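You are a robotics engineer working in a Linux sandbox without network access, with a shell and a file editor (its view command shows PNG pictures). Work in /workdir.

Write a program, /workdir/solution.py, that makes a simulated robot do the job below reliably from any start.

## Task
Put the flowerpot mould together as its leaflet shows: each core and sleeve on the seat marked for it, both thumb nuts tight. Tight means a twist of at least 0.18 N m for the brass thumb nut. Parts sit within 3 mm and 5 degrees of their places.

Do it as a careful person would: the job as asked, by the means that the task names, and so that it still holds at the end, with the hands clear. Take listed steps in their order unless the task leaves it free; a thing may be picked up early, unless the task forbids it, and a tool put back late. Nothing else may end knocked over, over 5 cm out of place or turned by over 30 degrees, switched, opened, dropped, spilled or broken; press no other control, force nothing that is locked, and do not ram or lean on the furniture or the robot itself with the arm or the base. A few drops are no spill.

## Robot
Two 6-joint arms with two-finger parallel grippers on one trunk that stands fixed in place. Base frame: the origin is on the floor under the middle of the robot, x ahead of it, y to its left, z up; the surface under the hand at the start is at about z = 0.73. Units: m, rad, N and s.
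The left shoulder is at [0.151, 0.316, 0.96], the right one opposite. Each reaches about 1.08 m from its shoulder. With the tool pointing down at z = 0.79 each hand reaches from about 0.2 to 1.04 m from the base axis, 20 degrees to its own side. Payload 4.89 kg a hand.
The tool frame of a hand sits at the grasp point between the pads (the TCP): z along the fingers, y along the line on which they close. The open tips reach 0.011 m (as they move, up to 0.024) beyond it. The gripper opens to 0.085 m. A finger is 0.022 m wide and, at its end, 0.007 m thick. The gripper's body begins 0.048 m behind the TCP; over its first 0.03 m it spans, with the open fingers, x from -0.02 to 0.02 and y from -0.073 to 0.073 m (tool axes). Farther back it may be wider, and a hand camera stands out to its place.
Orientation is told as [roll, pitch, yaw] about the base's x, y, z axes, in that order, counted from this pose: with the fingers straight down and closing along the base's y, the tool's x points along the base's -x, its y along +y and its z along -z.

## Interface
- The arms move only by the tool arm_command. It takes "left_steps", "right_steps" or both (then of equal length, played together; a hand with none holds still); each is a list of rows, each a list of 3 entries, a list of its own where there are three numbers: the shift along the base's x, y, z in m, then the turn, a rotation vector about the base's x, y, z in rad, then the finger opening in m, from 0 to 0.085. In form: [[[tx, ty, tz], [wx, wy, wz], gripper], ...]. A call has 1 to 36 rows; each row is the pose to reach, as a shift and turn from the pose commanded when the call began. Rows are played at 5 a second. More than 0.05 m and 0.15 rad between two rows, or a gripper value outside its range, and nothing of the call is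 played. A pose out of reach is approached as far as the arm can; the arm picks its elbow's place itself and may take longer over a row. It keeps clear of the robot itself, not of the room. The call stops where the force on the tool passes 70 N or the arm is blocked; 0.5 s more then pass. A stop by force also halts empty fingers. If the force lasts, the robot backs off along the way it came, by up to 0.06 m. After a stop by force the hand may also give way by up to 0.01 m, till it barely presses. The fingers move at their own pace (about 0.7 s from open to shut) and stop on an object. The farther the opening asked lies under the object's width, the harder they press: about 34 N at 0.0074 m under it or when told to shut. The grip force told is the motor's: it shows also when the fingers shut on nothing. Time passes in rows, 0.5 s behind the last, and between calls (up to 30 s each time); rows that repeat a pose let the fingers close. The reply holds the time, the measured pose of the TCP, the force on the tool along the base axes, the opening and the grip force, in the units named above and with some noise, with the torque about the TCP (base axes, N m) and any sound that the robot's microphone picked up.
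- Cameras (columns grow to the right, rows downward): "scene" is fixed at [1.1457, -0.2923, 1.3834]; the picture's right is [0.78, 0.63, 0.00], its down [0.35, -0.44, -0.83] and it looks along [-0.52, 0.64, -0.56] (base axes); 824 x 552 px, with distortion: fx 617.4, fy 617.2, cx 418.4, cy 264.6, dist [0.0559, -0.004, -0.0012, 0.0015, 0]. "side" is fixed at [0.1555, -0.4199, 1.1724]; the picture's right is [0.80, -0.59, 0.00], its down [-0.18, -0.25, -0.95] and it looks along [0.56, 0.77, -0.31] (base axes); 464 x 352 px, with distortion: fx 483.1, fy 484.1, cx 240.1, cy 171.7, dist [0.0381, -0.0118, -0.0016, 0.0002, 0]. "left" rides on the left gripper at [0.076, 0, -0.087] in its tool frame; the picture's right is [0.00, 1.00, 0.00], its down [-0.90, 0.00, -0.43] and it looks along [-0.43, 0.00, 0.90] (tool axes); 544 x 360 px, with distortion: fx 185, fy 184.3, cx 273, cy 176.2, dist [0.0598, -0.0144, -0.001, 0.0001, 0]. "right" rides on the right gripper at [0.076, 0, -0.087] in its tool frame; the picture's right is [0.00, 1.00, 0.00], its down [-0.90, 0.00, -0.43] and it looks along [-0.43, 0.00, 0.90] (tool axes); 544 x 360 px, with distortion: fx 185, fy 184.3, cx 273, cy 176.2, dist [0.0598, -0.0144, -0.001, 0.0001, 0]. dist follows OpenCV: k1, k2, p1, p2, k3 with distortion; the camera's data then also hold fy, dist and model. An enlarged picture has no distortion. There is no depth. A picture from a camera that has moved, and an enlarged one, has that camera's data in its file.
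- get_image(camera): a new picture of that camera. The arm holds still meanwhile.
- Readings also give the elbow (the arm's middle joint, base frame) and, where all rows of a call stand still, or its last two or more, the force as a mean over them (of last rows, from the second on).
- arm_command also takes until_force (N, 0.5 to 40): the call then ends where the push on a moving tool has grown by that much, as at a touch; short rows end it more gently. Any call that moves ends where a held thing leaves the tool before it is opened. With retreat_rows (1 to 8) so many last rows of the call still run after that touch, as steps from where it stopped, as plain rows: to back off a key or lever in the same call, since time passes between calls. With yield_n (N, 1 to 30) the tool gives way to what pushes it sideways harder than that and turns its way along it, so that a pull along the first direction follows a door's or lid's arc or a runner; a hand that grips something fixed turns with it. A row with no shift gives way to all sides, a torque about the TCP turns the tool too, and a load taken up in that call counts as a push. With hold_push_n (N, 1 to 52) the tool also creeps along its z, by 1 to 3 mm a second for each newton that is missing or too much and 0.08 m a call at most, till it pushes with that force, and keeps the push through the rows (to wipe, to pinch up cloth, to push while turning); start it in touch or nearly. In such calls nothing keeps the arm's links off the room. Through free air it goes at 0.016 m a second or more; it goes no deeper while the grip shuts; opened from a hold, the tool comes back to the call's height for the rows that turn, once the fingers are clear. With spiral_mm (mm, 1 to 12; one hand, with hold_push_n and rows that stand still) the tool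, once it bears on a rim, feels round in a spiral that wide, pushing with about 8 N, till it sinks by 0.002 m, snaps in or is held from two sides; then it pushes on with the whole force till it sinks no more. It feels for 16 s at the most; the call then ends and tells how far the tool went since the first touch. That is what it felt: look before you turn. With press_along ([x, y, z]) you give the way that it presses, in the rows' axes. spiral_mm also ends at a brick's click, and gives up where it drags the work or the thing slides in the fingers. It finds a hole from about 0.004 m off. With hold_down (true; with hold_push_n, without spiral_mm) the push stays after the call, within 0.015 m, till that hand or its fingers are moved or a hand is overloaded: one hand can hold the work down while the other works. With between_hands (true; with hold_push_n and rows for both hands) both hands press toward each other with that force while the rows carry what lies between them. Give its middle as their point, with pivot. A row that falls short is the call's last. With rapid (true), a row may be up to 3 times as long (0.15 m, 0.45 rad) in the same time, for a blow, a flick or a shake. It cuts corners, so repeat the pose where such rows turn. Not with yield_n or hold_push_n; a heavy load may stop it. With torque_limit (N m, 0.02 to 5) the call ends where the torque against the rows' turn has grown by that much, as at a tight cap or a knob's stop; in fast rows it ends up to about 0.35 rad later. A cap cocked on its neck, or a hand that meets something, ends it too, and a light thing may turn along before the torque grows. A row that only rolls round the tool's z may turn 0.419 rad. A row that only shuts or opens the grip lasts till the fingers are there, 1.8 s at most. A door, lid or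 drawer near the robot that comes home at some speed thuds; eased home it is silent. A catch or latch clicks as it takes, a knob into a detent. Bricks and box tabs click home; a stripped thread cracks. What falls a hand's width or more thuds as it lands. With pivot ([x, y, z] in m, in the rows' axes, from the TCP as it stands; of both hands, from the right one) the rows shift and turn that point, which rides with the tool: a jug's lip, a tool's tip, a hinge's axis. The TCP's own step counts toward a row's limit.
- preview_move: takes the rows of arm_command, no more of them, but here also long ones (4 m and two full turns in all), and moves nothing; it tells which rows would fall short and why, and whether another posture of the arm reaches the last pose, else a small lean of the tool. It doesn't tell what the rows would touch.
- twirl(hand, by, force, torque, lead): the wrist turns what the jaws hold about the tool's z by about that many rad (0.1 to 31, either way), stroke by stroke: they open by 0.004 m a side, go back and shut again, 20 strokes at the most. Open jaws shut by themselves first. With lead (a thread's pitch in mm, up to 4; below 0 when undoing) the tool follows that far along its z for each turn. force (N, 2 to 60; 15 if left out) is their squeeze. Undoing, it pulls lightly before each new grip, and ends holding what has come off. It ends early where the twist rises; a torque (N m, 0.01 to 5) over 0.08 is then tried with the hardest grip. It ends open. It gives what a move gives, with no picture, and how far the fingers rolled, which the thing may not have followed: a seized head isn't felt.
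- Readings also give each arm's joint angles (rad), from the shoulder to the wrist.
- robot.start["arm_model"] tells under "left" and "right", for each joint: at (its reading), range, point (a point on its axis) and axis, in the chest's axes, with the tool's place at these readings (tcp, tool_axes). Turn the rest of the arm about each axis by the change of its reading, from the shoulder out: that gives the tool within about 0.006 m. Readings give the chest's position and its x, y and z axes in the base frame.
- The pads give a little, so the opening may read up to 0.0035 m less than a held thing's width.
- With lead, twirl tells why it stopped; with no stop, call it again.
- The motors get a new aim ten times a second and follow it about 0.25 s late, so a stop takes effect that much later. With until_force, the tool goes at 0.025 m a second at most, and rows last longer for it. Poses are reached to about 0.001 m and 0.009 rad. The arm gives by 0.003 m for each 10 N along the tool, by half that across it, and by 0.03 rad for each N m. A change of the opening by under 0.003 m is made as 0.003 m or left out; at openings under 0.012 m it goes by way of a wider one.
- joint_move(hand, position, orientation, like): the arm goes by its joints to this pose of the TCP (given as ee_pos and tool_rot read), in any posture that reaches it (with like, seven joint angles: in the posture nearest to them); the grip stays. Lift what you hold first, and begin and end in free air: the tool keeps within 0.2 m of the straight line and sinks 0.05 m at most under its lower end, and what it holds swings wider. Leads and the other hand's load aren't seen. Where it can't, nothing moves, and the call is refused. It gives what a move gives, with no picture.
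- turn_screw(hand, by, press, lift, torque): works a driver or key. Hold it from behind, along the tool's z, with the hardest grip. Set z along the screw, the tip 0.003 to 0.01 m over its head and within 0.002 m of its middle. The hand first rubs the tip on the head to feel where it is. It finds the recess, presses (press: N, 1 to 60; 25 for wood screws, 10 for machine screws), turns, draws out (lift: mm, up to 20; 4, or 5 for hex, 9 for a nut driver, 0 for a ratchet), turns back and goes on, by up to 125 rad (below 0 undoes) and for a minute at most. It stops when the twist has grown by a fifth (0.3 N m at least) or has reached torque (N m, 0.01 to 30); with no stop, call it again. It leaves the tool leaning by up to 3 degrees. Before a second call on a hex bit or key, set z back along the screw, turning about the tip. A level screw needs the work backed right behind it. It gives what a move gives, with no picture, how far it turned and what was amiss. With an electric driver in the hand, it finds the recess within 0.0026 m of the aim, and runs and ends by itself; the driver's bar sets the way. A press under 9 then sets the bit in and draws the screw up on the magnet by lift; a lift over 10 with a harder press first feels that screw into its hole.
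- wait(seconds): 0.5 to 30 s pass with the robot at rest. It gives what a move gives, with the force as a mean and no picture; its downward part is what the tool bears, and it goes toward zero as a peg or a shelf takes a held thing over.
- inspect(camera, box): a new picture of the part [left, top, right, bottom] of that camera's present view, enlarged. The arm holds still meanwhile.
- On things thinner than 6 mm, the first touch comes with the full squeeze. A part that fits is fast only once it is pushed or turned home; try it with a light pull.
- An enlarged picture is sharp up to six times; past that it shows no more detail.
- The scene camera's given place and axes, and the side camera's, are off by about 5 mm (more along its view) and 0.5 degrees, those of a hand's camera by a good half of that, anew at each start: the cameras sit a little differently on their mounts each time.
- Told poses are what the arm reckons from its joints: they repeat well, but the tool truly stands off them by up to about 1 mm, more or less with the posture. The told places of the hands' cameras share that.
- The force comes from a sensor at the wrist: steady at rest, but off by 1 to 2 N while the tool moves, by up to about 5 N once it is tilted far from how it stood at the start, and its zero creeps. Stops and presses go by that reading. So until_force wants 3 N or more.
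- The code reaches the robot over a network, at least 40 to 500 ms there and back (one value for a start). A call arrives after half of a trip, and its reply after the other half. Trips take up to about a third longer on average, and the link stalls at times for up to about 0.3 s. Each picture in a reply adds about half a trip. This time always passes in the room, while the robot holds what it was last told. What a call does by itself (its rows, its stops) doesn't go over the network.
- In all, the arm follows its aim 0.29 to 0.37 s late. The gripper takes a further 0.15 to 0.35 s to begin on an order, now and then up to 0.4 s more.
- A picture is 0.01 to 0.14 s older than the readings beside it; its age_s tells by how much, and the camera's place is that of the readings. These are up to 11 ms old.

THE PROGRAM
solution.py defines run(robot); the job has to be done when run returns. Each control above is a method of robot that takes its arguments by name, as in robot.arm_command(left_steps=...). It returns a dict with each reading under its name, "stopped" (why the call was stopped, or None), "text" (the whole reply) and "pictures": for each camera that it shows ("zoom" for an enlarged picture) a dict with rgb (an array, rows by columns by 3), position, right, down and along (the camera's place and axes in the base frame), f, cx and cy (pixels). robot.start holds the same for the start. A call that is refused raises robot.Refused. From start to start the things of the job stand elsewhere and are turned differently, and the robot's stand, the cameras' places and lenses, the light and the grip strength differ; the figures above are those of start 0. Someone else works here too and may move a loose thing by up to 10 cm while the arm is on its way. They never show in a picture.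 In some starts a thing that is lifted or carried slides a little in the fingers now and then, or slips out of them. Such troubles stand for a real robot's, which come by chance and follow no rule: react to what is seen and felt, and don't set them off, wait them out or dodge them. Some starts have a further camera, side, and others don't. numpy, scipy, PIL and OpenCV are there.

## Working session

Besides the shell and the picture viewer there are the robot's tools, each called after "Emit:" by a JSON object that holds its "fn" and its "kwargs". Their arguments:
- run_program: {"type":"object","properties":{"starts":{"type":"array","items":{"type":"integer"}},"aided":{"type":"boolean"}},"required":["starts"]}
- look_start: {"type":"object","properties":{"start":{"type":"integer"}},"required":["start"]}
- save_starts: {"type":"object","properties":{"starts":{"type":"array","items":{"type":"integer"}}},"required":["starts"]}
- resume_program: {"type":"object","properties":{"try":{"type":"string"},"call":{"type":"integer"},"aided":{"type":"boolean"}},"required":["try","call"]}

Start 0 reads:
time_s: 0.0
left_ee_pos: [0.3151, 0.4641, 1.0953]
left_tool_rot: [0.0, 0.0, 0.0]
left_ft_force: [0.0, 0.0, 0.0]
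left_ft_torque: [0.0, 0.0, 0.0]
left_opening: 0.0852
left_gripper_force: 0.1
left_joint angles: [-0.716, -0.681, 0.0, 2.133, 1.452, 1.571, -0.714]
left_elbow: [-0.138, 0.2389, 1.2899]
right_ee_pos: [0.5604, 0.0098, 1.0547]
right_tool_rot: [0.0, 0.0, 0.004]
right_ft_force: [0.0, 0.0, 0.0]
right_ft_torque: [0.0, 0.0, 0.0]
right_opening: 0.0852
right_gripper_force: 0.0
right_joint angles: [0.504, 0.38, 0.0, 1.337, 1.719, 1.571, 0.503]
right_elbow: [0.195, -0.3371, 1.354]
chest position: [0.0, -0.0001, 0.96]
chest axes: [[1.0, 0.0, 0.0], [0.0, 1.0, 0.0], [0.0, 0.0, 1.0]]
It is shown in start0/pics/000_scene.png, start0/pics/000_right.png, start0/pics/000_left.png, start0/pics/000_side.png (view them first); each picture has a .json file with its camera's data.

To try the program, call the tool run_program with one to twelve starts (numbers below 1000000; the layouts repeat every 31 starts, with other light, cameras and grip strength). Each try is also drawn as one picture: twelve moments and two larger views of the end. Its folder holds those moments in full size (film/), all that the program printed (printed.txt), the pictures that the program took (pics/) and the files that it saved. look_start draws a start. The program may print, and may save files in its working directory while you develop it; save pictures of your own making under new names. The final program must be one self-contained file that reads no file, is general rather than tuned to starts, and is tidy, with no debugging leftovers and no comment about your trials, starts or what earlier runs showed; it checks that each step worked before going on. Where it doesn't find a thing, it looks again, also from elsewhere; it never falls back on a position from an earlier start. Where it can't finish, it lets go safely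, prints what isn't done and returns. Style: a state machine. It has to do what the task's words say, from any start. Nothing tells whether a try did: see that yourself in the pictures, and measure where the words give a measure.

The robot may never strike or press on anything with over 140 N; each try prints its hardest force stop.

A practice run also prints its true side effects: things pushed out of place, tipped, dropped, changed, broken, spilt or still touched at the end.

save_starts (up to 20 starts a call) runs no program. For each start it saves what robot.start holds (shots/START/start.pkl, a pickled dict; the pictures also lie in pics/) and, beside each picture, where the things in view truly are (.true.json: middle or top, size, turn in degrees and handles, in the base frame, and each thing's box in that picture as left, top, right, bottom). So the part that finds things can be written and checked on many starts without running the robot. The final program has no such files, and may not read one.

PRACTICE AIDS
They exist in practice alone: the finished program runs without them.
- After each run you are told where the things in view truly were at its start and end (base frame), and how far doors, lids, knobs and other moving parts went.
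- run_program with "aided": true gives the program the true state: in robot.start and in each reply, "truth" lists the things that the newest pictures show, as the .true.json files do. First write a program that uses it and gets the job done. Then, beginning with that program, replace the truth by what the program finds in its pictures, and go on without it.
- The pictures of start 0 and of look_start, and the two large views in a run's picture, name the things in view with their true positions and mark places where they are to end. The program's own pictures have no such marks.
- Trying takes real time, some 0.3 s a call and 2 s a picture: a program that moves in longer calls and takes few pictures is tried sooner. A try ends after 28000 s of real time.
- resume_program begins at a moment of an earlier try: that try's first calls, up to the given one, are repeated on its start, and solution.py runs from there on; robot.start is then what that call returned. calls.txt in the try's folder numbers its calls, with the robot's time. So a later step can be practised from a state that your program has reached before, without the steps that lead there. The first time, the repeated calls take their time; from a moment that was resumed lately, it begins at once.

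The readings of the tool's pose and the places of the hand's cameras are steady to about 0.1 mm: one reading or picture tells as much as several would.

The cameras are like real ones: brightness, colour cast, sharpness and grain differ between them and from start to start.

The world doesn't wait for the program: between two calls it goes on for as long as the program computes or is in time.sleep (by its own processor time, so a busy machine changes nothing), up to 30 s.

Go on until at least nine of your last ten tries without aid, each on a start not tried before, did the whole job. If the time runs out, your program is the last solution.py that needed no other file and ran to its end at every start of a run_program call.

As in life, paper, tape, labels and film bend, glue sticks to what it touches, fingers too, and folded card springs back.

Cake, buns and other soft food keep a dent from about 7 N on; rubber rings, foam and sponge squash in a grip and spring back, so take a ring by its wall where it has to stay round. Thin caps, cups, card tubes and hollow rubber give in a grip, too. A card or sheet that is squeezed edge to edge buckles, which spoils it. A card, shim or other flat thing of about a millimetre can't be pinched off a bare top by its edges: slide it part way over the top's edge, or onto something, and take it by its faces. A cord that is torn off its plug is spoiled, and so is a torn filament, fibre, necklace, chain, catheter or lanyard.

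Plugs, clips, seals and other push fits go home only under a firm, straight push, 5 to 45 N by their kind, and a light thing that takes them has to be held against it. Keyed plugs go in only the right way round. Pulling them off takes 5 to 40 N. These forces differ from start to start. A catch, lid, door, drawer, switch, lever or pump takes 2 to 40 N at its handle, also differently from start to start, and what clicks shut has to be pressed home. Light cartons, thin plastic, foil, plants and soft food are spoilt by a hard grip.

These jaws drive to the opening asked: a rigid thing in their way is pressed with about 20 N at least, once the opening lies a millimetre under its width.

```bash
cd /workdir; ls -laR . | head -60; cat start0/pics/*.json; nproc; free -g; python3 -c "import cv2, numpy, scipy; print(cv2.__version__, numpy.__version__, scipy.__version__)"; python3 --version; pip list 2>/dev/null
```

```text
.:
total 16
drwxr-xr-x  4 agent agent 4096 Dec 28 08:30 .
drwxr-xr-x 22 root  root  4096 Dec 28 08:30 ..
drwxr-xr-x  2 agent agent 4096 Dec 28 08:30 pics
drwxr-xr-x  3 agent agent 4096 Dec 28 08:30 start0

./pics:
total 8
drwxr-xr-x 2 agent agent 4096 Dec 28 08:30 .
drwxr-xr-x 4 agent agent 4096 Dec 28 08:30 ..

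./start0:
total 12
drwxr-xr-x 3 agent agent 4096 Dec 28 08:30 .
drwxr-xr-x 4 agent agent 4096 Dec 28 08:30 ..
drwxr-xr-x 2 agent agent 4096 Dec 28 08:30 pics

./start0/pics:
total 1440
drwxr-xr-x 2 agent agent   4096 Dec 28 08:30 .
drwxr-xr-x 3 agent agent   4096 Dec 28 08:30 ..
-rw-r--r-- 1 agent agent    271 Jan  1  1970 000_left.json
-rw-r--r-- 1 agent agent 309043 Jan  1  1970 000_left.png
-rw-r--r-- 1 agent agent    273 Jan  1  1970 000_right.json
-rw-r--r-- 1 agent agent 299930 Jan  1  1970 000_right.png
-rw-r--r-- 1 agent agent    276 Jan  1  1970 000_scene.json
-rw-r--r-- 1 agent agent 580089 Jan  1  1970 000_scene.png
-rw-r--r-- 1 agent agent    277 Jan  1  1970 000_side.json
-rw-r--r-- 1 agent agent 251747 Jan  1  1970 000_side.png
{"position": [0.2397, 0.4637, 1.1816], "right": [-0.0017, 1.0, 0.0014], "down": [0.9022, 0.0008, 0.4313], "along": [0.4313, 0.002, -0.9022], "f": 185.0, "cx": 273.0, "cy": 176.2, "fy": 184.3, "dist": [0.0598, -0.0144, -0.001, 0.0001, 0], "model": "radial", "age_s": 0.12}{"position": [0.4849, 0.0089, 1.1413], "right": [-0.0038, 1.0, 0.0006], "down": [0.9022, 0.0032, 0.4314], "along": [0.4314, 0.0022, -0.9022], "f": 185.0, "cx": 273.0, "cy": 176.2, "fy": 184.3, "dist": [0.0598, -0.0144, -0.001, 0.0001, 0], "model": "radial", "age_s": 0.118}{"position": [1.1457, -0.2923, 1.3834], "right": [0.7778, 0.6285, 0.0], "down": [0.3535, -0.4376, -0.8268], "along": [-0.5196, 0.6431, -0.5625], "f": 617.4, "cx": 418.4, "cy": 264.6, "fy": 617.2, "dist": [0.0559, -0.004, -0.0012, 0.0015, 0], "model": "radial", "age_s": 0.116}{"position": [0.1555, -0.4199, 1.1724], "right": [0.8047, -0.5937, 0.0], "down": [-0.1835, -0.2488, -0.951], "along": [0.5646, 0.7653, -0.3092], "f": 483.1, "cx": 240.1, "cy": 171.7, "fy": 484.1, "dist": [0.0381, -0.0118, -0.0016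, 0.0002, 0], "model": "radial", "age_s": 0.103}2
               total        used        free      shared  buff/cache   available
Mem:               3           0           3           0           0           3
Swap:              0           0           0
4.12.0 2.3.5 1.16.1
Python 3.13.15
```

View /workdir/start0/pics/000_scene.png

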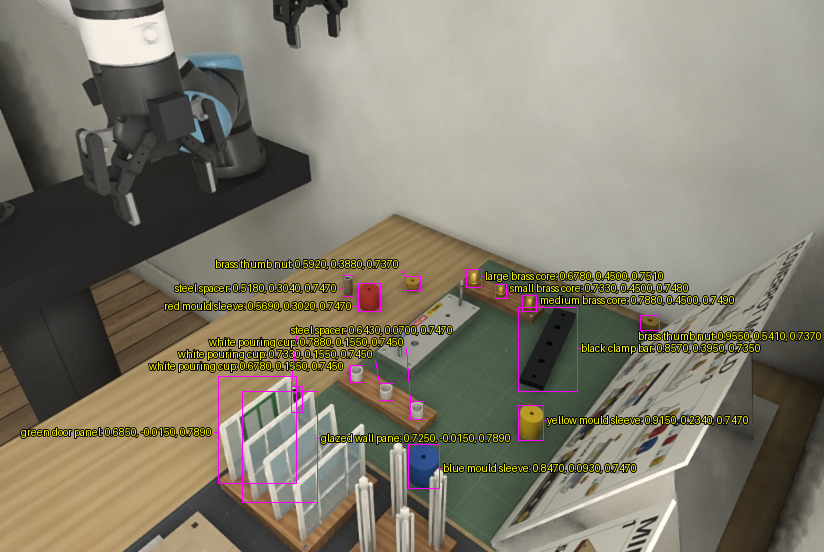

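View /workdir/start0/pics/000_right.png

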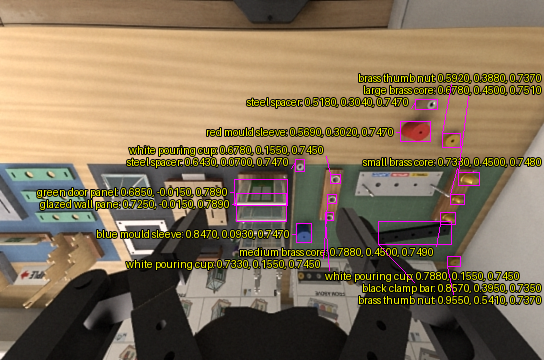

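View /workdir/start0/pics/000_left.png

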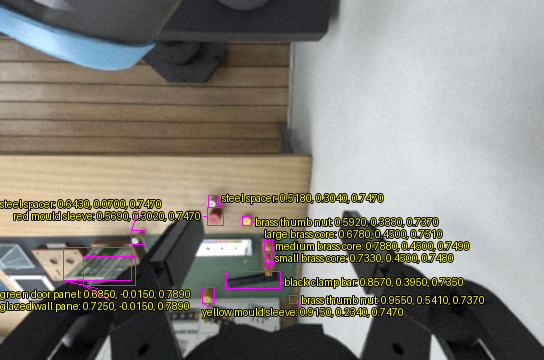

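View /workdir/start0/pics/000_side.png

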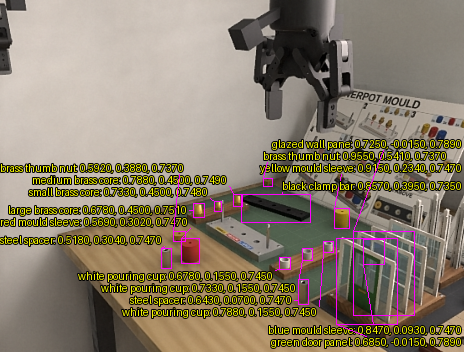

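Emit:
{"fn": "save_starts", "kwargs": {"starts": [0,1,2,3,4,5,6,7,8,9,10,11,12,13,14,15]}}

```text
shots/0: start.pkl, pics/000_scene.true.json, pics/000_right.true.json, pics/000_left.true.json, pics/000_side.true.json
shots/1: start.pkl, pics/000_scene.true.json, pics/000_right.true.json, pics/000_left.true.json, pics/000_side.true.json
shots/2: start.pkl, pics/000_scene.true.json, pics/000_right.true.json, pics/000_left.true.json, pics/000_side.true.json
shots/3: start.pkl, pics/000_scene.true.json, pics/000_right.true.json, pics/000_left.true.json, pics/000_side.true.json
shots/4: start.pkl, pics/000_scene.true.json, pics/000_right.true.json, pics/000_left.true.json, pics/000_side.true.json
shots/5: start.pkl, pics/000_scene.true.json, pics/000_right.true.json, pics/000_left.true.json, pics/000_side.true.json
shots/6: start.pkl, pics/000_scene.true.json, pics/000_right.true.json, pics/000_left.true.json, pics/000_side.true.json
shots/7: start.pkl, pics/000_scene.true.json, pics/000_right.true.json, pics/000_left.true.json, pics/000_side.true.json
shots/8: start.pkl, pics/000_scene.true.json, pics/000_right.true.json, pics/000_left.true.json, pics/000_side.true.json
shots/9: start.pkl, pics/000_scene.true.json, pics/000_right.true.json, pics/000_left.true.json, pics/000_side.true.json
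shots/10: start.pkl, pics/000_scene.true.json, pics/000_right.true.json, pics/000_left.true.json, pics/000_side.true.json
shots/11: start.pkl, pics/000_scene.true.json, pics/000_right.true.json, pics/000_left.true.json, pics/000_side.true.json
shots/12: start.pkl, pics/000_scene.true.json, pics/000_right.true.json, pics/000_left.true.json, pics/000_side.true.json
shots/13: start.pkl, pics/000_scene.true.json, pics/000_right.true.json, pics/000_left.true.json, pics/000_side.true.json
shots/14: start.pkl, pics/000_scene.true.json, pics/000_right.true.json, pics/000_left.true.json, pics/000_side.true.json
shots/15: start.pkl, pics/000_scene.true.json, pics/000_right.true.json, pics/000_left.true.json, pics/000_side.true.json
```

Emit:
{"fn": "look_start", "kwargs": {"start": 1}}

```text
time_s: 0.0
left_ee_pos: [0.3785, 0.4945, 1.1017]
left_tool_rot: [0.0, 0.0, 0.0]
left_ft_force: [0.0, 0.0, 0.0]
left_ft_torque: [0.0, 0.0, 0.0]
left_opening: 0.0853
left_gripper_force: 0.0
left_joint angles: [-0.653, -0.473, 0.0, 2.03, 1.557, 1.571, -0.653]
left_elbow: [-0.0898, 0.2971, 1.338]
right_ee_pos: [0.559, 0.0202, 1.0747]
right_tool_rot: [0.002, 0.0, 0.0]
right_ft_force: [0.0, 0.0, 0.0]
right_ft_torque: [0.0, 0.0, 0.0]
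right_opening: 0.0853
right_gripper_force: 0.0
right_joint angles: [0.52, 0.389, 0.0, 1.276, 1.665, 1.569, 0.52]
right_elbow: [0.1971, -0.3341, 1.353]
chest position: [0.0, -0.0001, 0.9601]
chest axes: [[1.0, 0.0004, 0.0], [-0.0004, 1.0, 0.0], [0.0, 0.0, 1.0]]
pictures: runs/002_start1/pics/000_scene.png, runs/002_start1/pics/000_right.png, runs/002_start1/pics/000_left.png, runs/002_start1/pics/000_side.png
```

```bash
cd /workdir; cat shots/0/pics/000_scene.true.json; echo; python3 -c "
import pickle
s=pickle.load(open('shots/0/start.pkl','rb'))
for k,v in s.items():
    if k=='pictures':
        for c,p in v.items(): print(c,{a:(b if a!='rgb' else b.shape) for a,b in p.items()})
    else: print(k,repr(v))
"; ls shots/0/pics
```

```text
{"time_s": 0.0, "things": [{"name": "small brass core", "centre": [0.733, 0.45, 0.748], "size": [0.018, 0.018, 0.028], "yaw": -90.0, "tilt": 0, "foot_top_z": [0.734, 0.762], "box": [495, 284, 506, 298]}, {"name": "yellow mould sleeve", "centre": [0.915, 0.234, 0.747], "size": [0.03, 0.029, 0.034], "yaw": 130.0, "tilt": 0, "foot_top_z": [0.73, 0.764], "box": [518, 405, 543, 440]}, {"name": "white pouring cup", "centre": [0.678, 0.155, 0.745], "size": [0.018, 0.018, 0.023], "yaw": -90.0, "tilt": 0, "foot_top_z": [0.734, 0.757], "box": [350, 365, 363, 382]}, {"name": "medium brass core", "centre": [0.788, 0.45, 0.749], "size": [0.022, 0.022, 0.031], "yaw": -90.0, "tilt": 0, "foot_top_z": [0.734, 0.765], "box": [522, 295, 536, 311]}, {"name": "red mould sleeve", "centre": [0.569, 0.302, 0.747], "size": [0.034, 0.032, 0.034], "yaw": -121.0, "tilt": 0, "foot_top_z": [0.73, 0.764], "box": [358, 283, 380, 311]}, {"name": "white pouring cup", "centre": [0.733, 0.155, 0.745], "size": [0.018, 0.018, 0.023], "yaw": -90.0, "tilt": 0, "foot_top_z":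 [0.734, 0.757], "box": [379, 383, 393, 400]}, {"name": "large brass core", "centre": [0.678, 0.45, 0.751], "size": [0.026, 0.026, 0.034], "yaw": -90.0, "tilt": 0, "foot_top_z": [0.734, 0.768], "box": [466, 269, 481, 287]}, {"name": "blue mould sleeve", "centre": [0.847, 0.093, 0.747], "size": [0.038, 0.036, 0.034], "yaw": -160.0, "tilt": 0, "foot_top_z": [0.73, 0.764], "box": [408, 444, 439, 488]}, {"name": "white pouring cup", "centre": [0.788, 0.155, 0.745], "size": [0.018, 0.018, 0.023], "yaw": -90.0, "tilt": 0, "foot_top_z": [0.734, 0.757], "box": [410, 401, 423, 419]}, {"name": "black clamp bar", "centre": [0.857, 0.395, 0.735], "size": [0.182, 0.036, 0.01], "yaw": -78.0, "tilt": 0, "foot_top_z": [0.73, 0.74], "box": [518, 307, 577, 391]}, {"name": "steel spacer", "centre": [0.643, 0.07, 0.747], "size": [0.016, 0.016, 0.034], "yaw": -71.0, "tilt": 0, "foot_top_z": [0.73, 0.764], "box": [291, 386, 302, 412]}, {"name": "steel spacer", "centre": [0.518, 0.304, 0.747], "size": [0.016, 0.016, 0.034], "yaw": -160.0, "tilt": 0, "foot_top_z": [0.73, 0.764], "box": [343, 275, 353, 296]}, {"name": "brass thumb nut", "centre": [0.592, 0.388, 0.737], "size": [0.026, 0.026, 0.014], "yaw": -166.0, "tilt": 0, "foot_top_z": [0.73, 0.744], "box": [405, 276, 420, 290]}, {"name": "brass thumb nut", "centre": [0.955, 0.541, 0.737], "size": [0.026, 0.026, 0.014], "yaw": 67.0, "tilt": 0, "foot_top_z": [0.73, 0.744], "box": [640, 315, 659, 330]}, {"name": "green door panel", "centre": [0.685, -0.015, 0.789], "size": [0.101, 0.003, 0.112], "yaw": -90.0, "tilt": 2, "foot_top_z": [0.733, 0.845], "box": [218, 376, 296, 483]}, {"name": "glazed wall pane", "centre": [0.725, -0.015, 0.789], "size": [0.101, 0.003, 0.112], "yaw": -90.0, "tilt": 2, "foot_top_z": [0.733, 0.845], "box": [242, 391, 317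, 502]}]}
stopped None
text 'time_s: 0.0\nleft_ee_pos: [0.3151, 0.4641, 1.0953]\nleft_tool_rot: [0.0, 0.0, 0.0]\nleft_ft_force: [0.0, 0.0, 0.0]\nleft_ft_torque: [0.0, 0.0, 0.0]\nleft_opening: 0.0852\nleft_gripper_force: 0.1\nleft_joint angles: [-0.716, -0.681, 0.0, 2.133, 1.452, 1.571, -0.714]\nleft_elbow: [-0.138, 0.2389, 1.2899]\nright_ee_pos: [0.5604, 0.0098, 1.0547]\nright_tool_rot: [0.0, 0.0, 0.004]\nright_ft_force: [0.0, 0.0, 0.0]\nright_ft_torque: [0.0, 0.0, 0.0]\nright_opening: 0.0852\nright_gripper_force: 0.0\nright_joint angles: [0.504, 0.38, 0.0, 1.337, 1.719, 1.571, 0.503]\nright_elbow: [0.195, -0.3371, 1.354]\nchest position: [0.0, -0.0001, 0.96]\nchest axes: [[1.0, 0.0, 0.0], [0.0, 1.0, 0.0], [0.0, 0.0, 1.0]]'
time_s 0.0
left_ee_pos [0.3151, 0.4641, 1.0953]
left_tool_rot [0.0, 0.0, 0.0]
left_ft_force [0.0, 0.0, 0.0]
left_ft_torque [0.0, 0.0, 0.0]
left_opening 0.0852
left_gripper_force 0.1
left_joint angles [-0.716, -0.681, 0.0, 2.133, 1.452, 1.571, -0.714]
left_elbow [-0.138, 0.2389, 1.2899]
right_ee_pos [0.5604, 0.0098, 1.0547]
right_tool_rot [0.0, 0.0, 0.004]
right_ft_force [0.0, 0.0, 0.0]
right_ft_torque [0.0, 0.0, 0.0]
right_opening 0.0852
right_gripper_force 0.0
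right_joint angles [0.504, 0.38, 0.0, 1.337, 1.719, 1.571, 0.503]
right_elbow [0.195, -0.3371, 1.354]
chest position [0.0, -0.0001, 0.96]
chest axes [[1.0, 0.0, 0.0], [0.0, 1.0, 0.0], [0.0, 0.0, 1.0]]
scene {'position': array([ 1.1457, -0.2923,  1.3834]), 'right': array([0.7778, 0.6285, 0.    ]), 'down': array([ 0.3535, -0.4376, -0.8268]), 'along': array([-0.5196,  0.6431, -0.5625]), 'f': 617.4, 'cx': 418.4, 'cy': 264.6, 'fy': 617.2, 'dist': array([ 0.0559, -0.004 , -0.0012,  0.0015,  0.    ]), 'model': 'radial', 'age_s': 0.116, 'rgb': (552, 824, 3)}
right {'position': array([0.4849, 0.0089, 1.1413]), 'right': array([-3.8e-03,  1.0e+00,  6.0e-04]), 'down': array([0.9022, 0.0032, 0.4314]), 'along': array([ 0.4314,  0.0022, -0.9022]), 'f': 185.0, 'cx': 273.0, 'cy': 176.2, 'fy': 184.3, 'dist': array([ 0.0598, -0.0144, -0.001 ,  0.0001,  0.    ]), 'model': 'radial', 'age_s': 0.118, 'rgb': (360, 544, 3)}
left {'position': array([0.2397, 0.4637, 1.1816]), 'right': array([-0.0017,  1.    ,  0.0014]), 'down': array([9.022e-01, 8.000e-04, 4.313e-01]), 'along': array([ 0.4313,  0.002 , -0.9022]), 'f': 185.0, 'cx': 273.0, 'cy': 176.2, 'fy': 184.3, 'dist': array([ 0.0598, -0.0144, -0.001 ,  0.0001,  0.    ]), 'model': 'radial', 'age_s': 0.12, 'rgb': (360, 544, 3)}
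side {'position': array([ 0.1555, -0.4199,  1.1724]), 'right': array([ 0.8047, -0.5937,  0.    ]), 'down': array([-0.1835, -0.2488, -0.951 ]), 'along': array([ 0.5646,  0.7653, -0.3092]), 'f': 483.1, 'cx': 240.1, 'cy': 171.7, 'fy': 484.1, 'dist': array([ 0.0381, -0.0118, -0.0016,  0.0002,  0.    ]), 'model': 'radial', 'age_s': 0.103, 'rgb': (352, 464, 3)}
arm_model {'left': {'at': [-0.71489, -0.68138, 0.0, 2.13209, 1.45159, 1.57115, -0.71401], 'range': [[-2.96706, 2.96706], [-1.65806, 1.95477], [0.0, 0.0], [0.03491, 2.86234], [-1.15192, 4.76475], [-2.96706, 2.96706], [-3.05433, 3.05433]], 'point': [[0.06, 0.42, 0.0], [0.1505, 0.3158, 0.0], [0.1505, 0.3158, 0.0], [-0.1376, 0.2393, 0.3301], [0.1564, 0.4944, 0.377], [0.2396, 0.3985, 0.377], [0.3152, 0.4641, 0.2771]], 'axis': [[0.0, 0.0, -1.0], [-0.6555, 0.7552, 0.0], [0.0, 0.0, 0.0], [-0.6555, 0.7552, 0.0], [0.6555, -0.7552, 0.0], [0.7552, 0.6555, 0.0008], [-0.0004, -0.0008, 1.0]], 'slides': [False, False, False, False, False, False, False], 'tcp': [0.3152, 0.4642, 0.1351], 'tool_axes': [[-1.0, -0.0009, -0.0004], [-0.0009, 1.0, 0.0008], [0.0004, 0.0008, -1.0]]}, 'right': {'at': [0.5051, 0.38135, 0.0, 1.33727, 1.71863, 1.57097, 0.50178], 'range': [[-2.96706, 2.96706], [-1.65806, 1.95477], [0.0, 0.0], [0.03491, 2.86234], [-1.15192, 4.76475], [-2.96706, 2.96706], [-3.05433, 3.05433]], 'point': [[0.06, -0.42, 0.0], [-0.0068, -0.2992, 0.0], [-0.0068, -0.2992, 0.0], [0.195, -0.3373, 0.3945], [0.5343, -0.1497, 0.3368], [0.4729, -0.0386, 0.3368], [0.5604, 0.0098, 0.2368]], 'axis': [[0.0, 0.0, 1.0], [-0.4839, 0.8751, 0.0], [0.0, 0.0, 0.0], [-0.4839, 0.8751, 0.0], [0.4839, -0.8751, 0.0], [-0.8751, -0.4839, -0.0001], [0.0002, -0.0001, -1.0]], 'slides': [False, False, False, False, False, False, False], 'tcp': [0.5605, 0.0098, 0.0947],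 'tool_axes': [[-1.0, -0.0032, -0.0002], [-0.0032, 1.0, -0.0001], [0.0002, -0.0001, -1.0]]}}
000_left.json
000_left.png
000_left.true.json
000_right.json
000_right.png
000_right.true.json
000_scene.json
000_scene.png
000_scene.true.json
000_side.json
000_side.png
000_side.true.json
```

View /workdir/runs/002_start1/pics/000_scene.png

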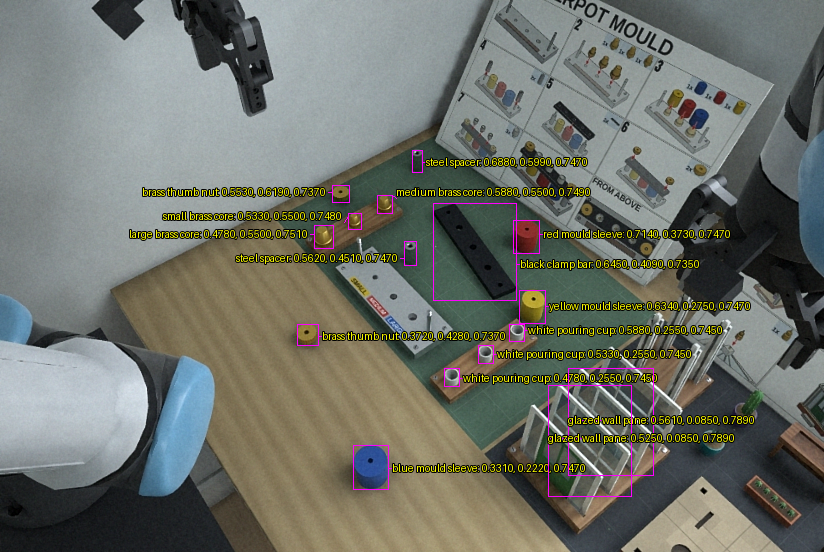

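Emit:
{"fn": "save_starts", "kwargs": {"starts": [16,17,18,19,20,21,22,23,24,25,26,27,28,29,30]}}

```text
shots/16: start.pkl, pics/000_scene.true.json, pics/000_right.true.json, pics/000_left.true.json, pics/000_side.true.json
shots/17: start.pkl, pics/000_scene.true.json, pics/000_right.true.json, pics/000_left.true.json, pics/000_side.true.json
shots/18: start.pkl, pics/000_scene.true.json, pics/000_right.true.json, pics/000_left.true.json, pics/000_side.true.json
shots/19: start.pkl, pics/000_scene.true.json, pics/000_right.true.json, pics/000_left.true.json, pics/000_side.true.json
shots/20: start.pkl, pics/000_scene.true.json, pics/000_right.true.json, pics/000_left.true.json, pics/000_side.true.json
shots/21: start.pkl, pics/000_scene.true.json, pics/000_right.true.json, pics/000_left.true.json, pics/000_side.true.json
shots/22: start.pkl, pics/000_scene.true.json, pics/000_right.true.json, pics/000_left.true.json, pics/000_side.true.json
shots/23: start.pkl, pics/000_scene.true.json, pics/000_right.true.json, pics/000_left.true.json, pics/000_side.true.json
shots/24: start.pkl, pics/000_scene.true.json, pics/000_right.true.json, pics/000_left.true.json, pics/000_side.true.json
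shots/25: start.pkl, pics/000_scene.true.json, pics/000_right.true.json, pics/000_left.true.json, pics/000_side.true.json
shots/26: start.pkl, pics/000_scene.true.json, pics/000_right.true.json, pics/000_left.true.json, pics/000_side.true.json
shots/27: start.pkl, pics/000_scene.true.json, pics/000_right.true.json, pics/000_left.true.json, pics/000_side.true.json
shots/28: start.pkl, pics/000_scene.true.json, pics/000_right.true.json, pics/000_left.true.json, pics/000_side.true.json
shots/29: start.pkl, pics/000_scene.true.json, pics/000_right.true.json, pics/000_left.true.json, pics/000_side.true.json
shots/30: start.pkl, pics/000_scene.true.json, pics/000_right.true.json, pics/000_left.true.json, pics/000_side.true.json
```

```bash
cd /workdir; mkdir -p dev; cat > dev/sheet.py <<'E'
import pickle,cv2,numpy as np,sys
def load(i): return pickle.load(open(f'/workdir/shots/{i}/start.pkl','rb'))
for k in range(0,31,6):
    ims=[]
    for i in range(k,k+6):
        if i>30: ims.append(np.zeros((552,824,3),np.uint8)); continue
        s=load(i); im=s['pictures']['scene']['rgb'][:,:,::-1].copy()
        print(i,im.shape,list(s['pictures']),s['pictures']['scene']['position'],s['pictures']['scene']['f'],s['pictures']['left']['rgb'].shape,s['pictures']['left']['f'],s['left_ee_pos'],s['right_ee_pos'],s['chest position'])
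        im=cv2.resize(im,(824,552))
        cv2.putText(im,str(i),(10,30),0,1,(0,0,255),2); ims.append(im)
    cv2.imwrite(f'/workdir/dev/sheet{k}.png',np.vstack([np.hstack(ims[j:j+2]) for j in (0,2,4)]))
E
python3 dev/sheet.py
```

```text
0 (552, 824, 3) ['scene', 'right', 'left', 'side'] [ 1.1457 -0.2923  1.3834] 617.4 (360, 544, 3) 185.0 [0.3151, 0.4641, 1.0953] [0.5604, 0.0098, 1.0547] [0.0, -0.0001, 0.96]
1 (552, 824, 3) ['scene', 'right', 'left', 'side'] [ 0.1611 -0.0968  1.5397] 724.5 (360, 544, 3) 185.0 [0.3785, 0.4945, 1.1017] [0.559, 0.0202, 1.0747] [0.0, -0.0001, 0.9601]
2 (552, 824, 3) ['scene', 'right', 'left', 'side'] [ 0.1749 -0.1079  1.5898] 756.3 (360, 544, 3) 185.0 [0.4337, 0.48, 1.0826] [0.5606, 0.0027, 1.0352] [0.0001, 0.0001, 0.9598]
3 (552, 824, 3) ['scene', 'right', 'left', 'side'] [ 0.6779 -0.2469  1.508 ] 727.1 (360, 544, 3) 185.0 [0.3809, 0.4673, 1.0984] [0.4659, 0.0894, 1.0371] [-0.0, -0.0, 0.9602]
4 (552, 824, 3) ['scene', 'right', 'left', 'side'] [ 1.0234 -0.2327  1.4965] 751.0 (360, 544, 3) 185.0 [0.439, 0.4752, 1.0331] [0.5603, 0.014, 1.0881] [-0.0001, 0.0002, 0.9601]
5 (552, 824, 3) ['scene', 'right', 'left', 'side'] [ 1.0338 -0.2131  1.3212] 713.5 (360, 544, 3) 185.0 [0.319, 0.4613, 1.0202] [0.5595, 0.0364, 0.9977] [0.0002, -0.0002, 0.96]
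6 (552, 824, 3) ['scene', 'right', 'left', 'side'] [ 0.8548 -0.2011  1.4699] 583.3 (360, 544, 3) 185.0 [0.3546, 0.4343, 1.1003] [0.5605, 0.0138, 1.0362] [-0.0001, -0.0, 0.96]
7 (552, 824, 3) ['scene', 'right', 'left', 'side'] [ 0.2742 -0.4513  1.7173] 756.3 (360, 544, 3) 185.0 [0.3088, 0.4676, 1.0564] [0.4421, -0.4338, 1.0448] [0.0001, 0.0, 0.9598]
8 (552, 824, 3) ['scene', 'right', 'left', 'side'] [ 1.1091 -0.1786  1.8926] 756.3 (360, 544, 3) 185.0 [0.3168, 0.4625, 1.0694] [0.4658, 0.0882, 1.0001] [0.0002, -0.0001, 0.96]
9 (552, 824, 3) ['scene', 'right', 'left', 'side'] [ 0.9998 -0.2139  1.3519] 659.6 (360, 544, 3) 185.0 [0.3699, 0.5056, 1.0459] [0.5604, 0.0204, 1.0213] [0.0, -0.0, 0.96]
10 (552, 824, 3) ['scene', 'right', 'left', 'side'] [ 0.9546 -0.0412  1.5863] 570.8 (360, 544, 3) 185.0 [0.3601, 0.4298, 1.0048] [0.4649, 0.0916, 1.0687] [0.0001, -0.0, 0.9599]
11 (552, 824, 3) ['scene', 'right', 'left', 'side'] [ 0.9703 -0.1528  1.4824] 565.6 (360, 544, 3) 185.0 [0.3159, 0.4632, 1.0973] [0.5584, 0.0491, 1.0497] [0.0001, -0.0001, 0.96]
12 (552, 824, 3) ['scene', 'right', 'left', 'side'] [ 1.1172 -0.1043  1.457 ] 623.1 (360, 544, 3) 185.0 [0.4198, 0.4425, 1.0652] [0.5592, 0.0417, 1.0365] [0.0001, 0.0001, 0.9598]
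13 (552, 824, 3) ['scene', 'right', 'left', 'side'] [-0.0978 -0.2717  1.7158] 756.3 (360, 544, 3) 185.0 [0.3794, 0.4128, 1.0433] [0.557, 0.0622, 1.0366] [0.0001, -0.0, 0.9599]
14 (552, 824, 3) ['scene', 'right', 'left', 'side'] [ 0.6413 -0.0938  1.5809] 707.5 (360, 544, 3) 185.0 [0.4411, 0.5085, 1.0406] [0.4686, 0.0766, 1.0462] [-0.0003, -0.0001, 0.9601]
15 (552, 824, 3) ['scene', 'right', 'left', 'side'] [ 1.0854 -0.2926  1.341 ] 702.0 (360, 544, 3) 185.0 [0.3455, 0.4414, 1.0467] [0.5603, 0.0187, 1.0492] [0.0001, -0.0001, 0.9599]
16 (552, 824, 3) ['scene', 'right', 'left', 'side'] [ 0.9781 -0.1325  1.4179] 676.6 (360, 544, 3) 185.0 [0.4451, 0.4701, 1.0651] [0.5604, 0.0147, 1.0364] [-0.0, 0.0002, 0.96]
17 (552, 824, 3) ['scene', 'right', 'left', 'side'] [-0.0975 -0.2739  1.7255] 756.3 (360, 544, 3) 185.0 [0.4291, 0.4831, 1.059] [0.5587, 0.0468, 1.0391] [0.0002, 0.0001, 0.9601]
18 (552, 824, 3) ['scene', 'right', 'left', 'side'] [-0.0452 -0.3416  1.8113] 756.3 (360, 544, 3) 185.0 [0.4522, 0.551, 1.0178] [0.4732, 0.0309, 1.0995] [-0.0, 0.0002, 0.96]
19 (552, 824, 3) ['scene', 'right', 'left', 'side'] [ 0.8261 -0.2072  1.5049] 629.4 (360, 544, 3) 185.0 [0.3297, 0.4544, 1.0272] [0.4736, 0.0352, 0.9993] [-0.0, -0.0, 0.9601]
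20 (552, 824, 3) ['scene', 'right', 'left', 'side'] [ 0.8674 -0.3402  1.3219] 638.5 (360, 544, 3) 185.0 [0.3326, 0.4513, 1.0939] [0.5602, 0.0194, 1.0075] [-0.0, 0.0, 0.9599]
21 (552, 824, 3) ['scene', 'right', 'left', 'side'] [ 0.5624 -0.2887  1.4323] 756.3 (360, 544, 3) 185.0 [0.3518, 0.4361, 1.0223] [0.4685, 0.0721, 1.0895] [-0.0001, 0.0001, 0.9599]
22 (552, 824, 3) ['scene', 'right', 'left', 'side'] [ 0.9291 -0.0434  1.5583] 593.4 (360, 544, 3) 185.0 [0.3867, 0.4063, 1.0606] [0.4717, 0.0497, 1.0714] [-0.0, 0.0, 0.9601]
23 (552, 824, 3) ['scene', 'right', 'left', 'side'] [ 0.9089 -0.059   1.542 ] 625.0 (360, 544, 3) 185.0 [0.3447, 0.4423, 1.0255] [0.5554, 0.073, 1.0499] [0.0001, 0.0001, 0.9601]
24 (552, 824, 3) ['scene', 'right', 'left', 'side'] [ 0.5034 -0.3775  1.364 ] 756.3 (360, 544, 3) 185.0 [0.391, 0.4017, 1.0087] [0.4723, 0.0434, 1.1015] [0.0, -0.0001, 0.9601]
25 (552, 824, 3) ['scene', 'right', 'left', 'side'] [ 0.8906 -0.2554  1.4334] 756.3 (360, 544, 3) 185.0 [0.325, 0.4566, 1.0509] [0.471, 0.0559, 1.0055] [-0.0001, 0.0001, 0.9598]
26 (552, 824, 3) ['scene', 'right', 'left', 'side'] [ 1.0313 -0.0659  1.4359] 616.0 (360, 544, 3) 185.0 [0.4357, 0.4781, 1.047] [0.5602, 0.021, 1.0552] [-0.0001, 0.0, 0.9598]
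27 (552, 824, 3) ['scene', 'right', 'left', 'side'] [ 0.8435 -0.2358  1.4017] 609.6 (360, 544, 3) 185.0 [0.3768, 0.416, 1.0995] [0.5573, 0.0684, 1.0265] [-0.0, -0.0001, 0.9599]
28 (552, 824, 3) ['scene', 'right', 'left', 'side'] [ 0.8426 -0.2393  1.5374] 756.3 (360, 544, 3) 185.0 [0.3723, 0.4194, 0.9964] [0.5606, 0.0016, 1.0302] [0.0002, 0.0001, 0.96]
29 (552, 824, 3) ['scene', 'right', 'left', 'side'] [ 0.8744 -0.1335  1.5243] 578.3 (360, 544, 3) 185.0 [0.3337, 0.4511, 1.1019] [0.4726, 0.0464, 1.088] [-0.0, -0.0001, 0.9599]
30 (552, 824, 3) ['scene', 'right', 'left', 'side'] [ 0.4249 -0.3357  1.3349] 756.3 (360, 544, 3) 185.0 [0.3748, 0.4172, 1.0211] [0.4683, 0.0747, 1.0015] [0.0, 0.0001, 0.9598]
```

View /workdir/dev/sheet0.png

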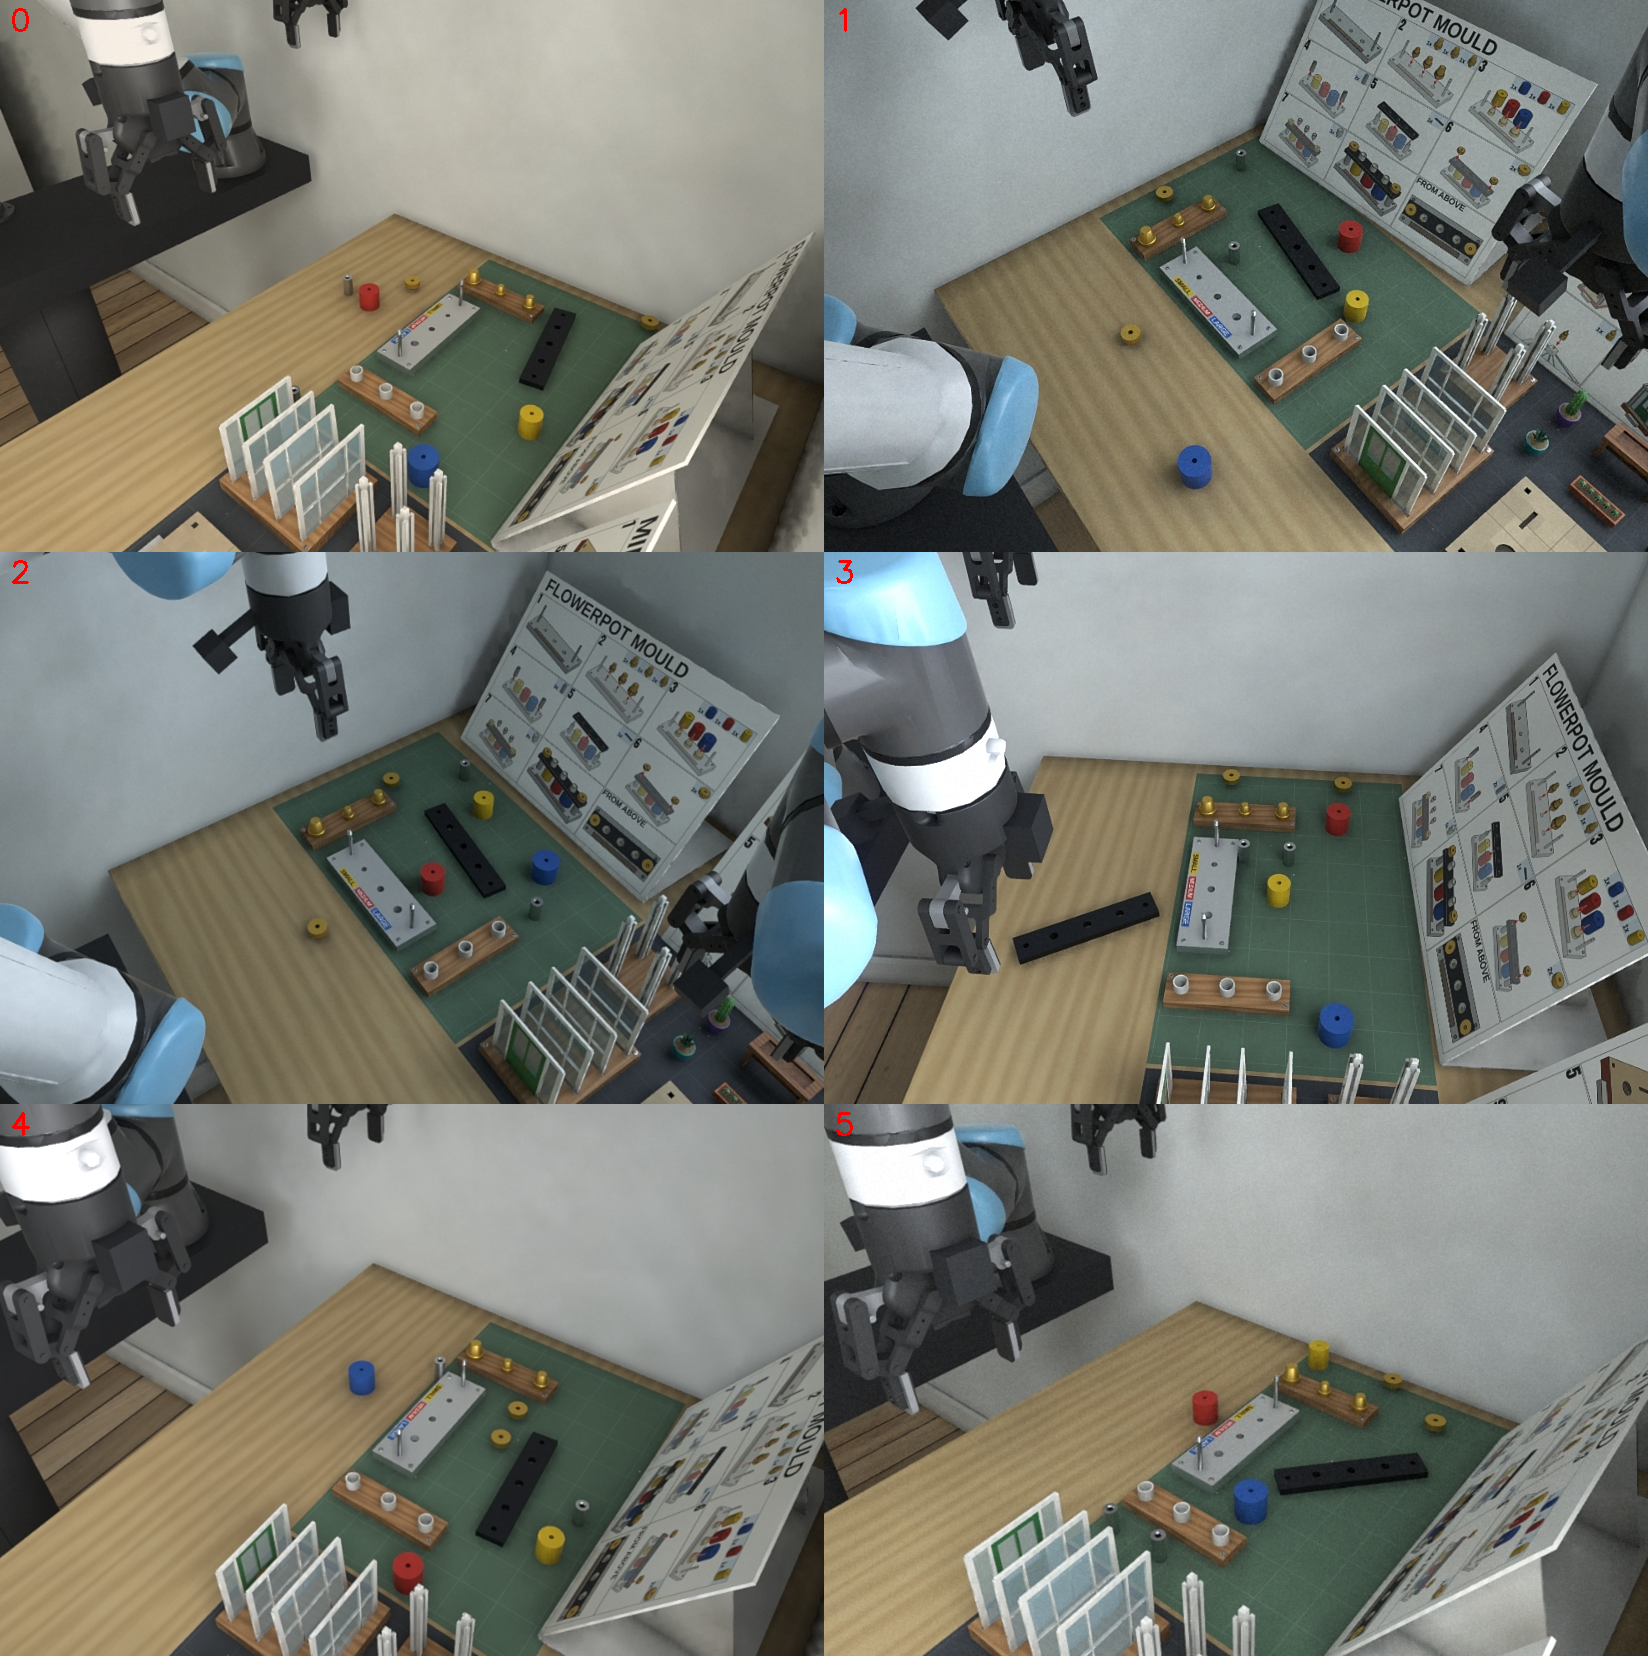

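```bash
cd /workdir; cat > dev/tr.py <<'E'
import json,glob
for i in range(31):
    th={}
    for c in ('scene','side','left','right'):
        for t in json.load(open(f'/workdir/shots/{i}/pics/000_{c}.true.json'))['things']:
            th[(t['name'],tuple(t['centre']))]=t
    out=[]
    ab={'small brass core':'cS','medium brass core':'cM','large brass core':'cL','yellow mould sleeve':'Y','red mould sleeve':'R','blue mould sleeve':'B','white pouring cup':'cup','black clamp bar':'bar','steel spacer':'sp','brass thumb nut':'nut'}
    for (n,c),t in sorted(th.items()):
        if n in ab: out.append(f"{ab[n]}({c[0]*1000:.0f},{c[1]*1000:.0f}"+(f",y{t['yaw']:.0f}" if ab[n] in('bar','cS') else '')+(f",z{t['foot_top_z'][0]}" if ab[n]=='bar' else '')+(f",T{t['tilt']}" if t['tilt'] else '')+")")
    print(i,' '.join(out))
E
python3 dev/tr.py
```

```text
0 bar(857,395,y-78,z0.73) B(847,93) nut(592,388) nut(955,541) cL(678,450) cM(788,450) R(569,302) cS(733,450,y-90) sp(518,304) sp(643,70) cup(678,155) cup(733,155) cup(788,155) Y(915,234)
1 bar(645,409,y-102,z0.73) B(331,222) nut(372,428) nut(553,619) cL(478,550) cM(588,550) R(714,373) cS(533,550,y-90) sp(562,451) sp(688,599) cup(478,255) cup(533,255) cup(588,255) Y(634,275)
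2 bar(643,454,y-98,z0.73) B(710,352) nut(394,450) nut(632,632) cL(478,600) cM(588,600) R(566,425) cS(533,600,y-90) sp(652,304) sp(737,577) cup(478,305) cup(533,305) cup(588,305) Y(714,499)
3 bar(445,289,y28,z0.73) B(760,168) nut(606,580) nut(778,576) cL(578,500) cM(688,500) R(768,494) cS(633,500,y-90) sp(637,422) sp(700,421) cup(578,205) cup(633,205) cup(688,205) Y(688,356)
4 bar(798,329,y-84,z0.73) B(521,362) nut(734,440) nut(741,381) cL(628,500) cM(738,500) R(758,139) cS(683,500,y-90) sp(603,442) sp(883,325) cup(628,205) cup(683,205) cup(738,205) Y(873,264)
5 bar(740,389,y-132,z0.73) B(681,267) nut(690,591) nut(780,538) cL(578,500) cM(688,500) R(527,371) cS(633,500,y-90) sp(577,152) sp(644,156) cup(578,205) cup(633,205) cup(688,205) Y(576,575)
6 bar(677,179,y75,z0.73) B(598,241) nut(348,285) nut(454,500) cL(478,450) cM(588,450) R(646,483) cS(533,450,y-90) sp(415,166) sp(541,85) cup(478,155) cup(533,155) cup(588,155) Y(598,118)
7 bar(858,282,y-90,z0.73) B(506,353) nut(547,497) nut(569,271) cL(678,450) cM(788,450) R(542,196) cS(733,450,y-90) sp(799,283) sp(907,264) cup(678,155) cup(733,155) cup(788,155) Y(644,513)
8 bar(827,293,y-101,z0.73) B(864,144) nut(569,307) nut(829,530) cL(628,500) cM(738,500) R(864,430) cS(683,500,y-90) sp(594,217) sp(600,157) cup(628,205) cup(683,205) cup(738,205) Y(543,110)
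9 bar(735,418,y-110,z0.73) B(432,405) nut(601,565) nut(622,276) cL(528,500) cM(638,500) R(771,251) cS(583,500,y-90) sp(621,327) sp(730,198) cup(528,205) cup(583,205) cup(638,205) Y(407,268)
10 bar(806,273,y93,z0.73) B(472,125) nut(801,476) nut(845,541) cL(628,450) cM(738,450) R(801,420) cS(683,450,y-90) sp(553,220) sp(721,315) cup(628,155) cup(683,155) cup(738,155) Y(779,82)
11 bar(703,305,y-90,z0.73) B(763,206) nut(608,326) nut(760,416) cL(528,450) cM(638,450) R(465,75) cS(583,450,y-90) sp(634,252) sp(684,145) cup(528,155) cup(583,155) cup(638,155) Y(454,210)
12 bar(830,399,y-86,z0.73) B(679,134) nut(752,354) nut(813,139) cL(628,500) cM(738,500) R(621,563) cS(683,500,y-90) sp(541,265) sp(837,270) cup(628,205) cup(683,205) cup(738,205) Y(492,281)
13 bar(654,314,y-152,z0.73) B(377,293) nut(341,423) nut(398,193) cL(478,450) cM(588,450) R(676,492) cS(533,450,y-90) sp(591,213) sp(705,167) cup(478,155) cup(533,155) cup(588,155) Y(539,513)
14 bar(693,302,y113,z0.73) B(558,238) nut(674,657) nut(728,457) cL(478,600) cM(588,600) R(639,460) cS(533,600,y-90) sp(339,346) sp(544,434) cup(478,305) cup(533,305) cup(588,305) Y(532,669)
15 bar(817,267,y-81,z0.73) B(830,478) nut(498,428) nut(742,325) cL(628,450) cM(738,450) R(508,341) cS(683,450,y-90) sp(651,119) sp(738,373) cup(628,155) cup(683,155) cup(738,155) Y(596,102)
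16 bar(362,281,y-128,z0.73) B(689,329) nut(393,450) nut(594,287) cL(478,500) cM(588,500) R(672,537) cS(533,500,y-90) sp(562,337) sp(658,276) cup(478,205) cup(533,205) cup(588,205) Y(628,416)
17 bar(681,392,y92,z0.73) B(414,555) nut(534,574) nut(609,555) cL(478,500) cM(588,500) R(417,455) cS(533,500,y-90) sp(626,393) sp(644,199) cup(478,205) cup(533,205) cup(588,205) Y(372,286)
18 bar(356,305,y103,z0.73) B(586,339) nut(554,615) nut(618,410) cL(478,550) cM(588,550) R(670,472) cS(533,550,y-90) sp(657,335) sp(674,627) cup(478,255) cup(533,255) cup(588,255) Y(412,579)
19 bar(323,504,y-82,z0.73) B(644,443) nut(601,345) nut(636,246) cL(478,500) cM(588,500) R(718,139) cS(533,500,y-90) sp(333,268) sp(536,362) cup(478,205) cup(533,205) cup(588,205) Y(394,352)
20 bar(699,282,y-152,z0.73) B(455,533) nut(450,339) nut(671,395) cL(528,450) cM(638,450) R(325,333) cS(583,450,y-90) sp(495,139) sp(707,154) cup(528,155) cup(583,155) cup(638,155) Y(675,86)
21 bar(725,278,y-171,z0.73) B(757,143) nut(784,581) nut(795,477) cL(578,500) cM(688,500) R(508,334) cS(633,500,y-90) sp(422,211) sp(688,145) cup(578,205) cup(633,205) cup(688,205) Y(699,574)
22 bar(759,180,y-91,z0.73) B(632,534) nut(577,504) nut(749,422) cL(578,450) cM(688,450) R(517,98) cS(633,450,y-90) sp(687,339) sp(821,161) cup(578,155) cup(633,155) cup(688,155) Y(733,492)
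23 bar(695,361,y-119,z0.73) B(510,283) nut(532,531) nut(548,447) cL(578,500) cM(688,500) R(505,138) cS(633,500,y-90) sp(802,197) sp(804,267) cup(578,205) cup(633,205) cup(688,205) Y(445,253)
24 bar(801,357,y-104,z0.73) B(497,222) nut(601,525) nut(699,83) cL(578,450) cM(688,450) R(733,524) cS(633,450,y-90) sp(659,319) sp(835,111) cup(578,155) cup(633,155) cup(688,155) Y(504,303)
25 bar(722,200,y9,z0.73) B(738,422) nut(538,537) nut(775,601) cL(628,550) cM(738,550) R(547,398) cS(683,550,y-90) sp(570,303) sp(764,357) cup(628,255) cup(683,255) cup(738,255) Y(848,385)
26 bar(380,311,y54,z0.73) B(704,201) nut(573,569) nut(737,485) cL(528,500) cM(638,500) R(627,292) cS(583,500,y-90) sp(679,253) sp(688,142) cup(528,205) cup(583,205) cup(638,205) Y(470,507)
27 bar(751,299,y-92,z0.73) B(414,164) nut(449,414) nut(686,523) cL(578,450) cM(688,450) R(465,337) cS(633,450,y-90) sp(590,413) sp(677,388) cup(578,155) cup(633,155) cup(688,155) Y(533,379)
28 bar(781,307,y100,z0.73) B(513,455) nut(441,344) nut(686,364) cL(578,450) cM(688,450) R(762,479) cS(633,450,y-90) sp(549,384) sp(654,205) cup(578,155) cup(633,155) cup(688,155) Y(827,470)
29 bar(651,281,y-91,z0.73) B(388,216) nut(399,277) nut(619,94) cL(478,450) cM(588,450) R(580,330) cS(533,450,y-90) sp(545,287) sp(678,451) cup(478,155) cup(533,155) cup(588,155) Y(720,305)
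30 bar(797,395,y-93,z0.73) B(551,252) nut(473,349) nut(867,339) cL(628,450) cM(738,450) R(460,428) cS(683,450,y-90) sp(742,244) sp(884,168) cup(628,155) cup(683,155) cup(738,155) Y(693,513)
```

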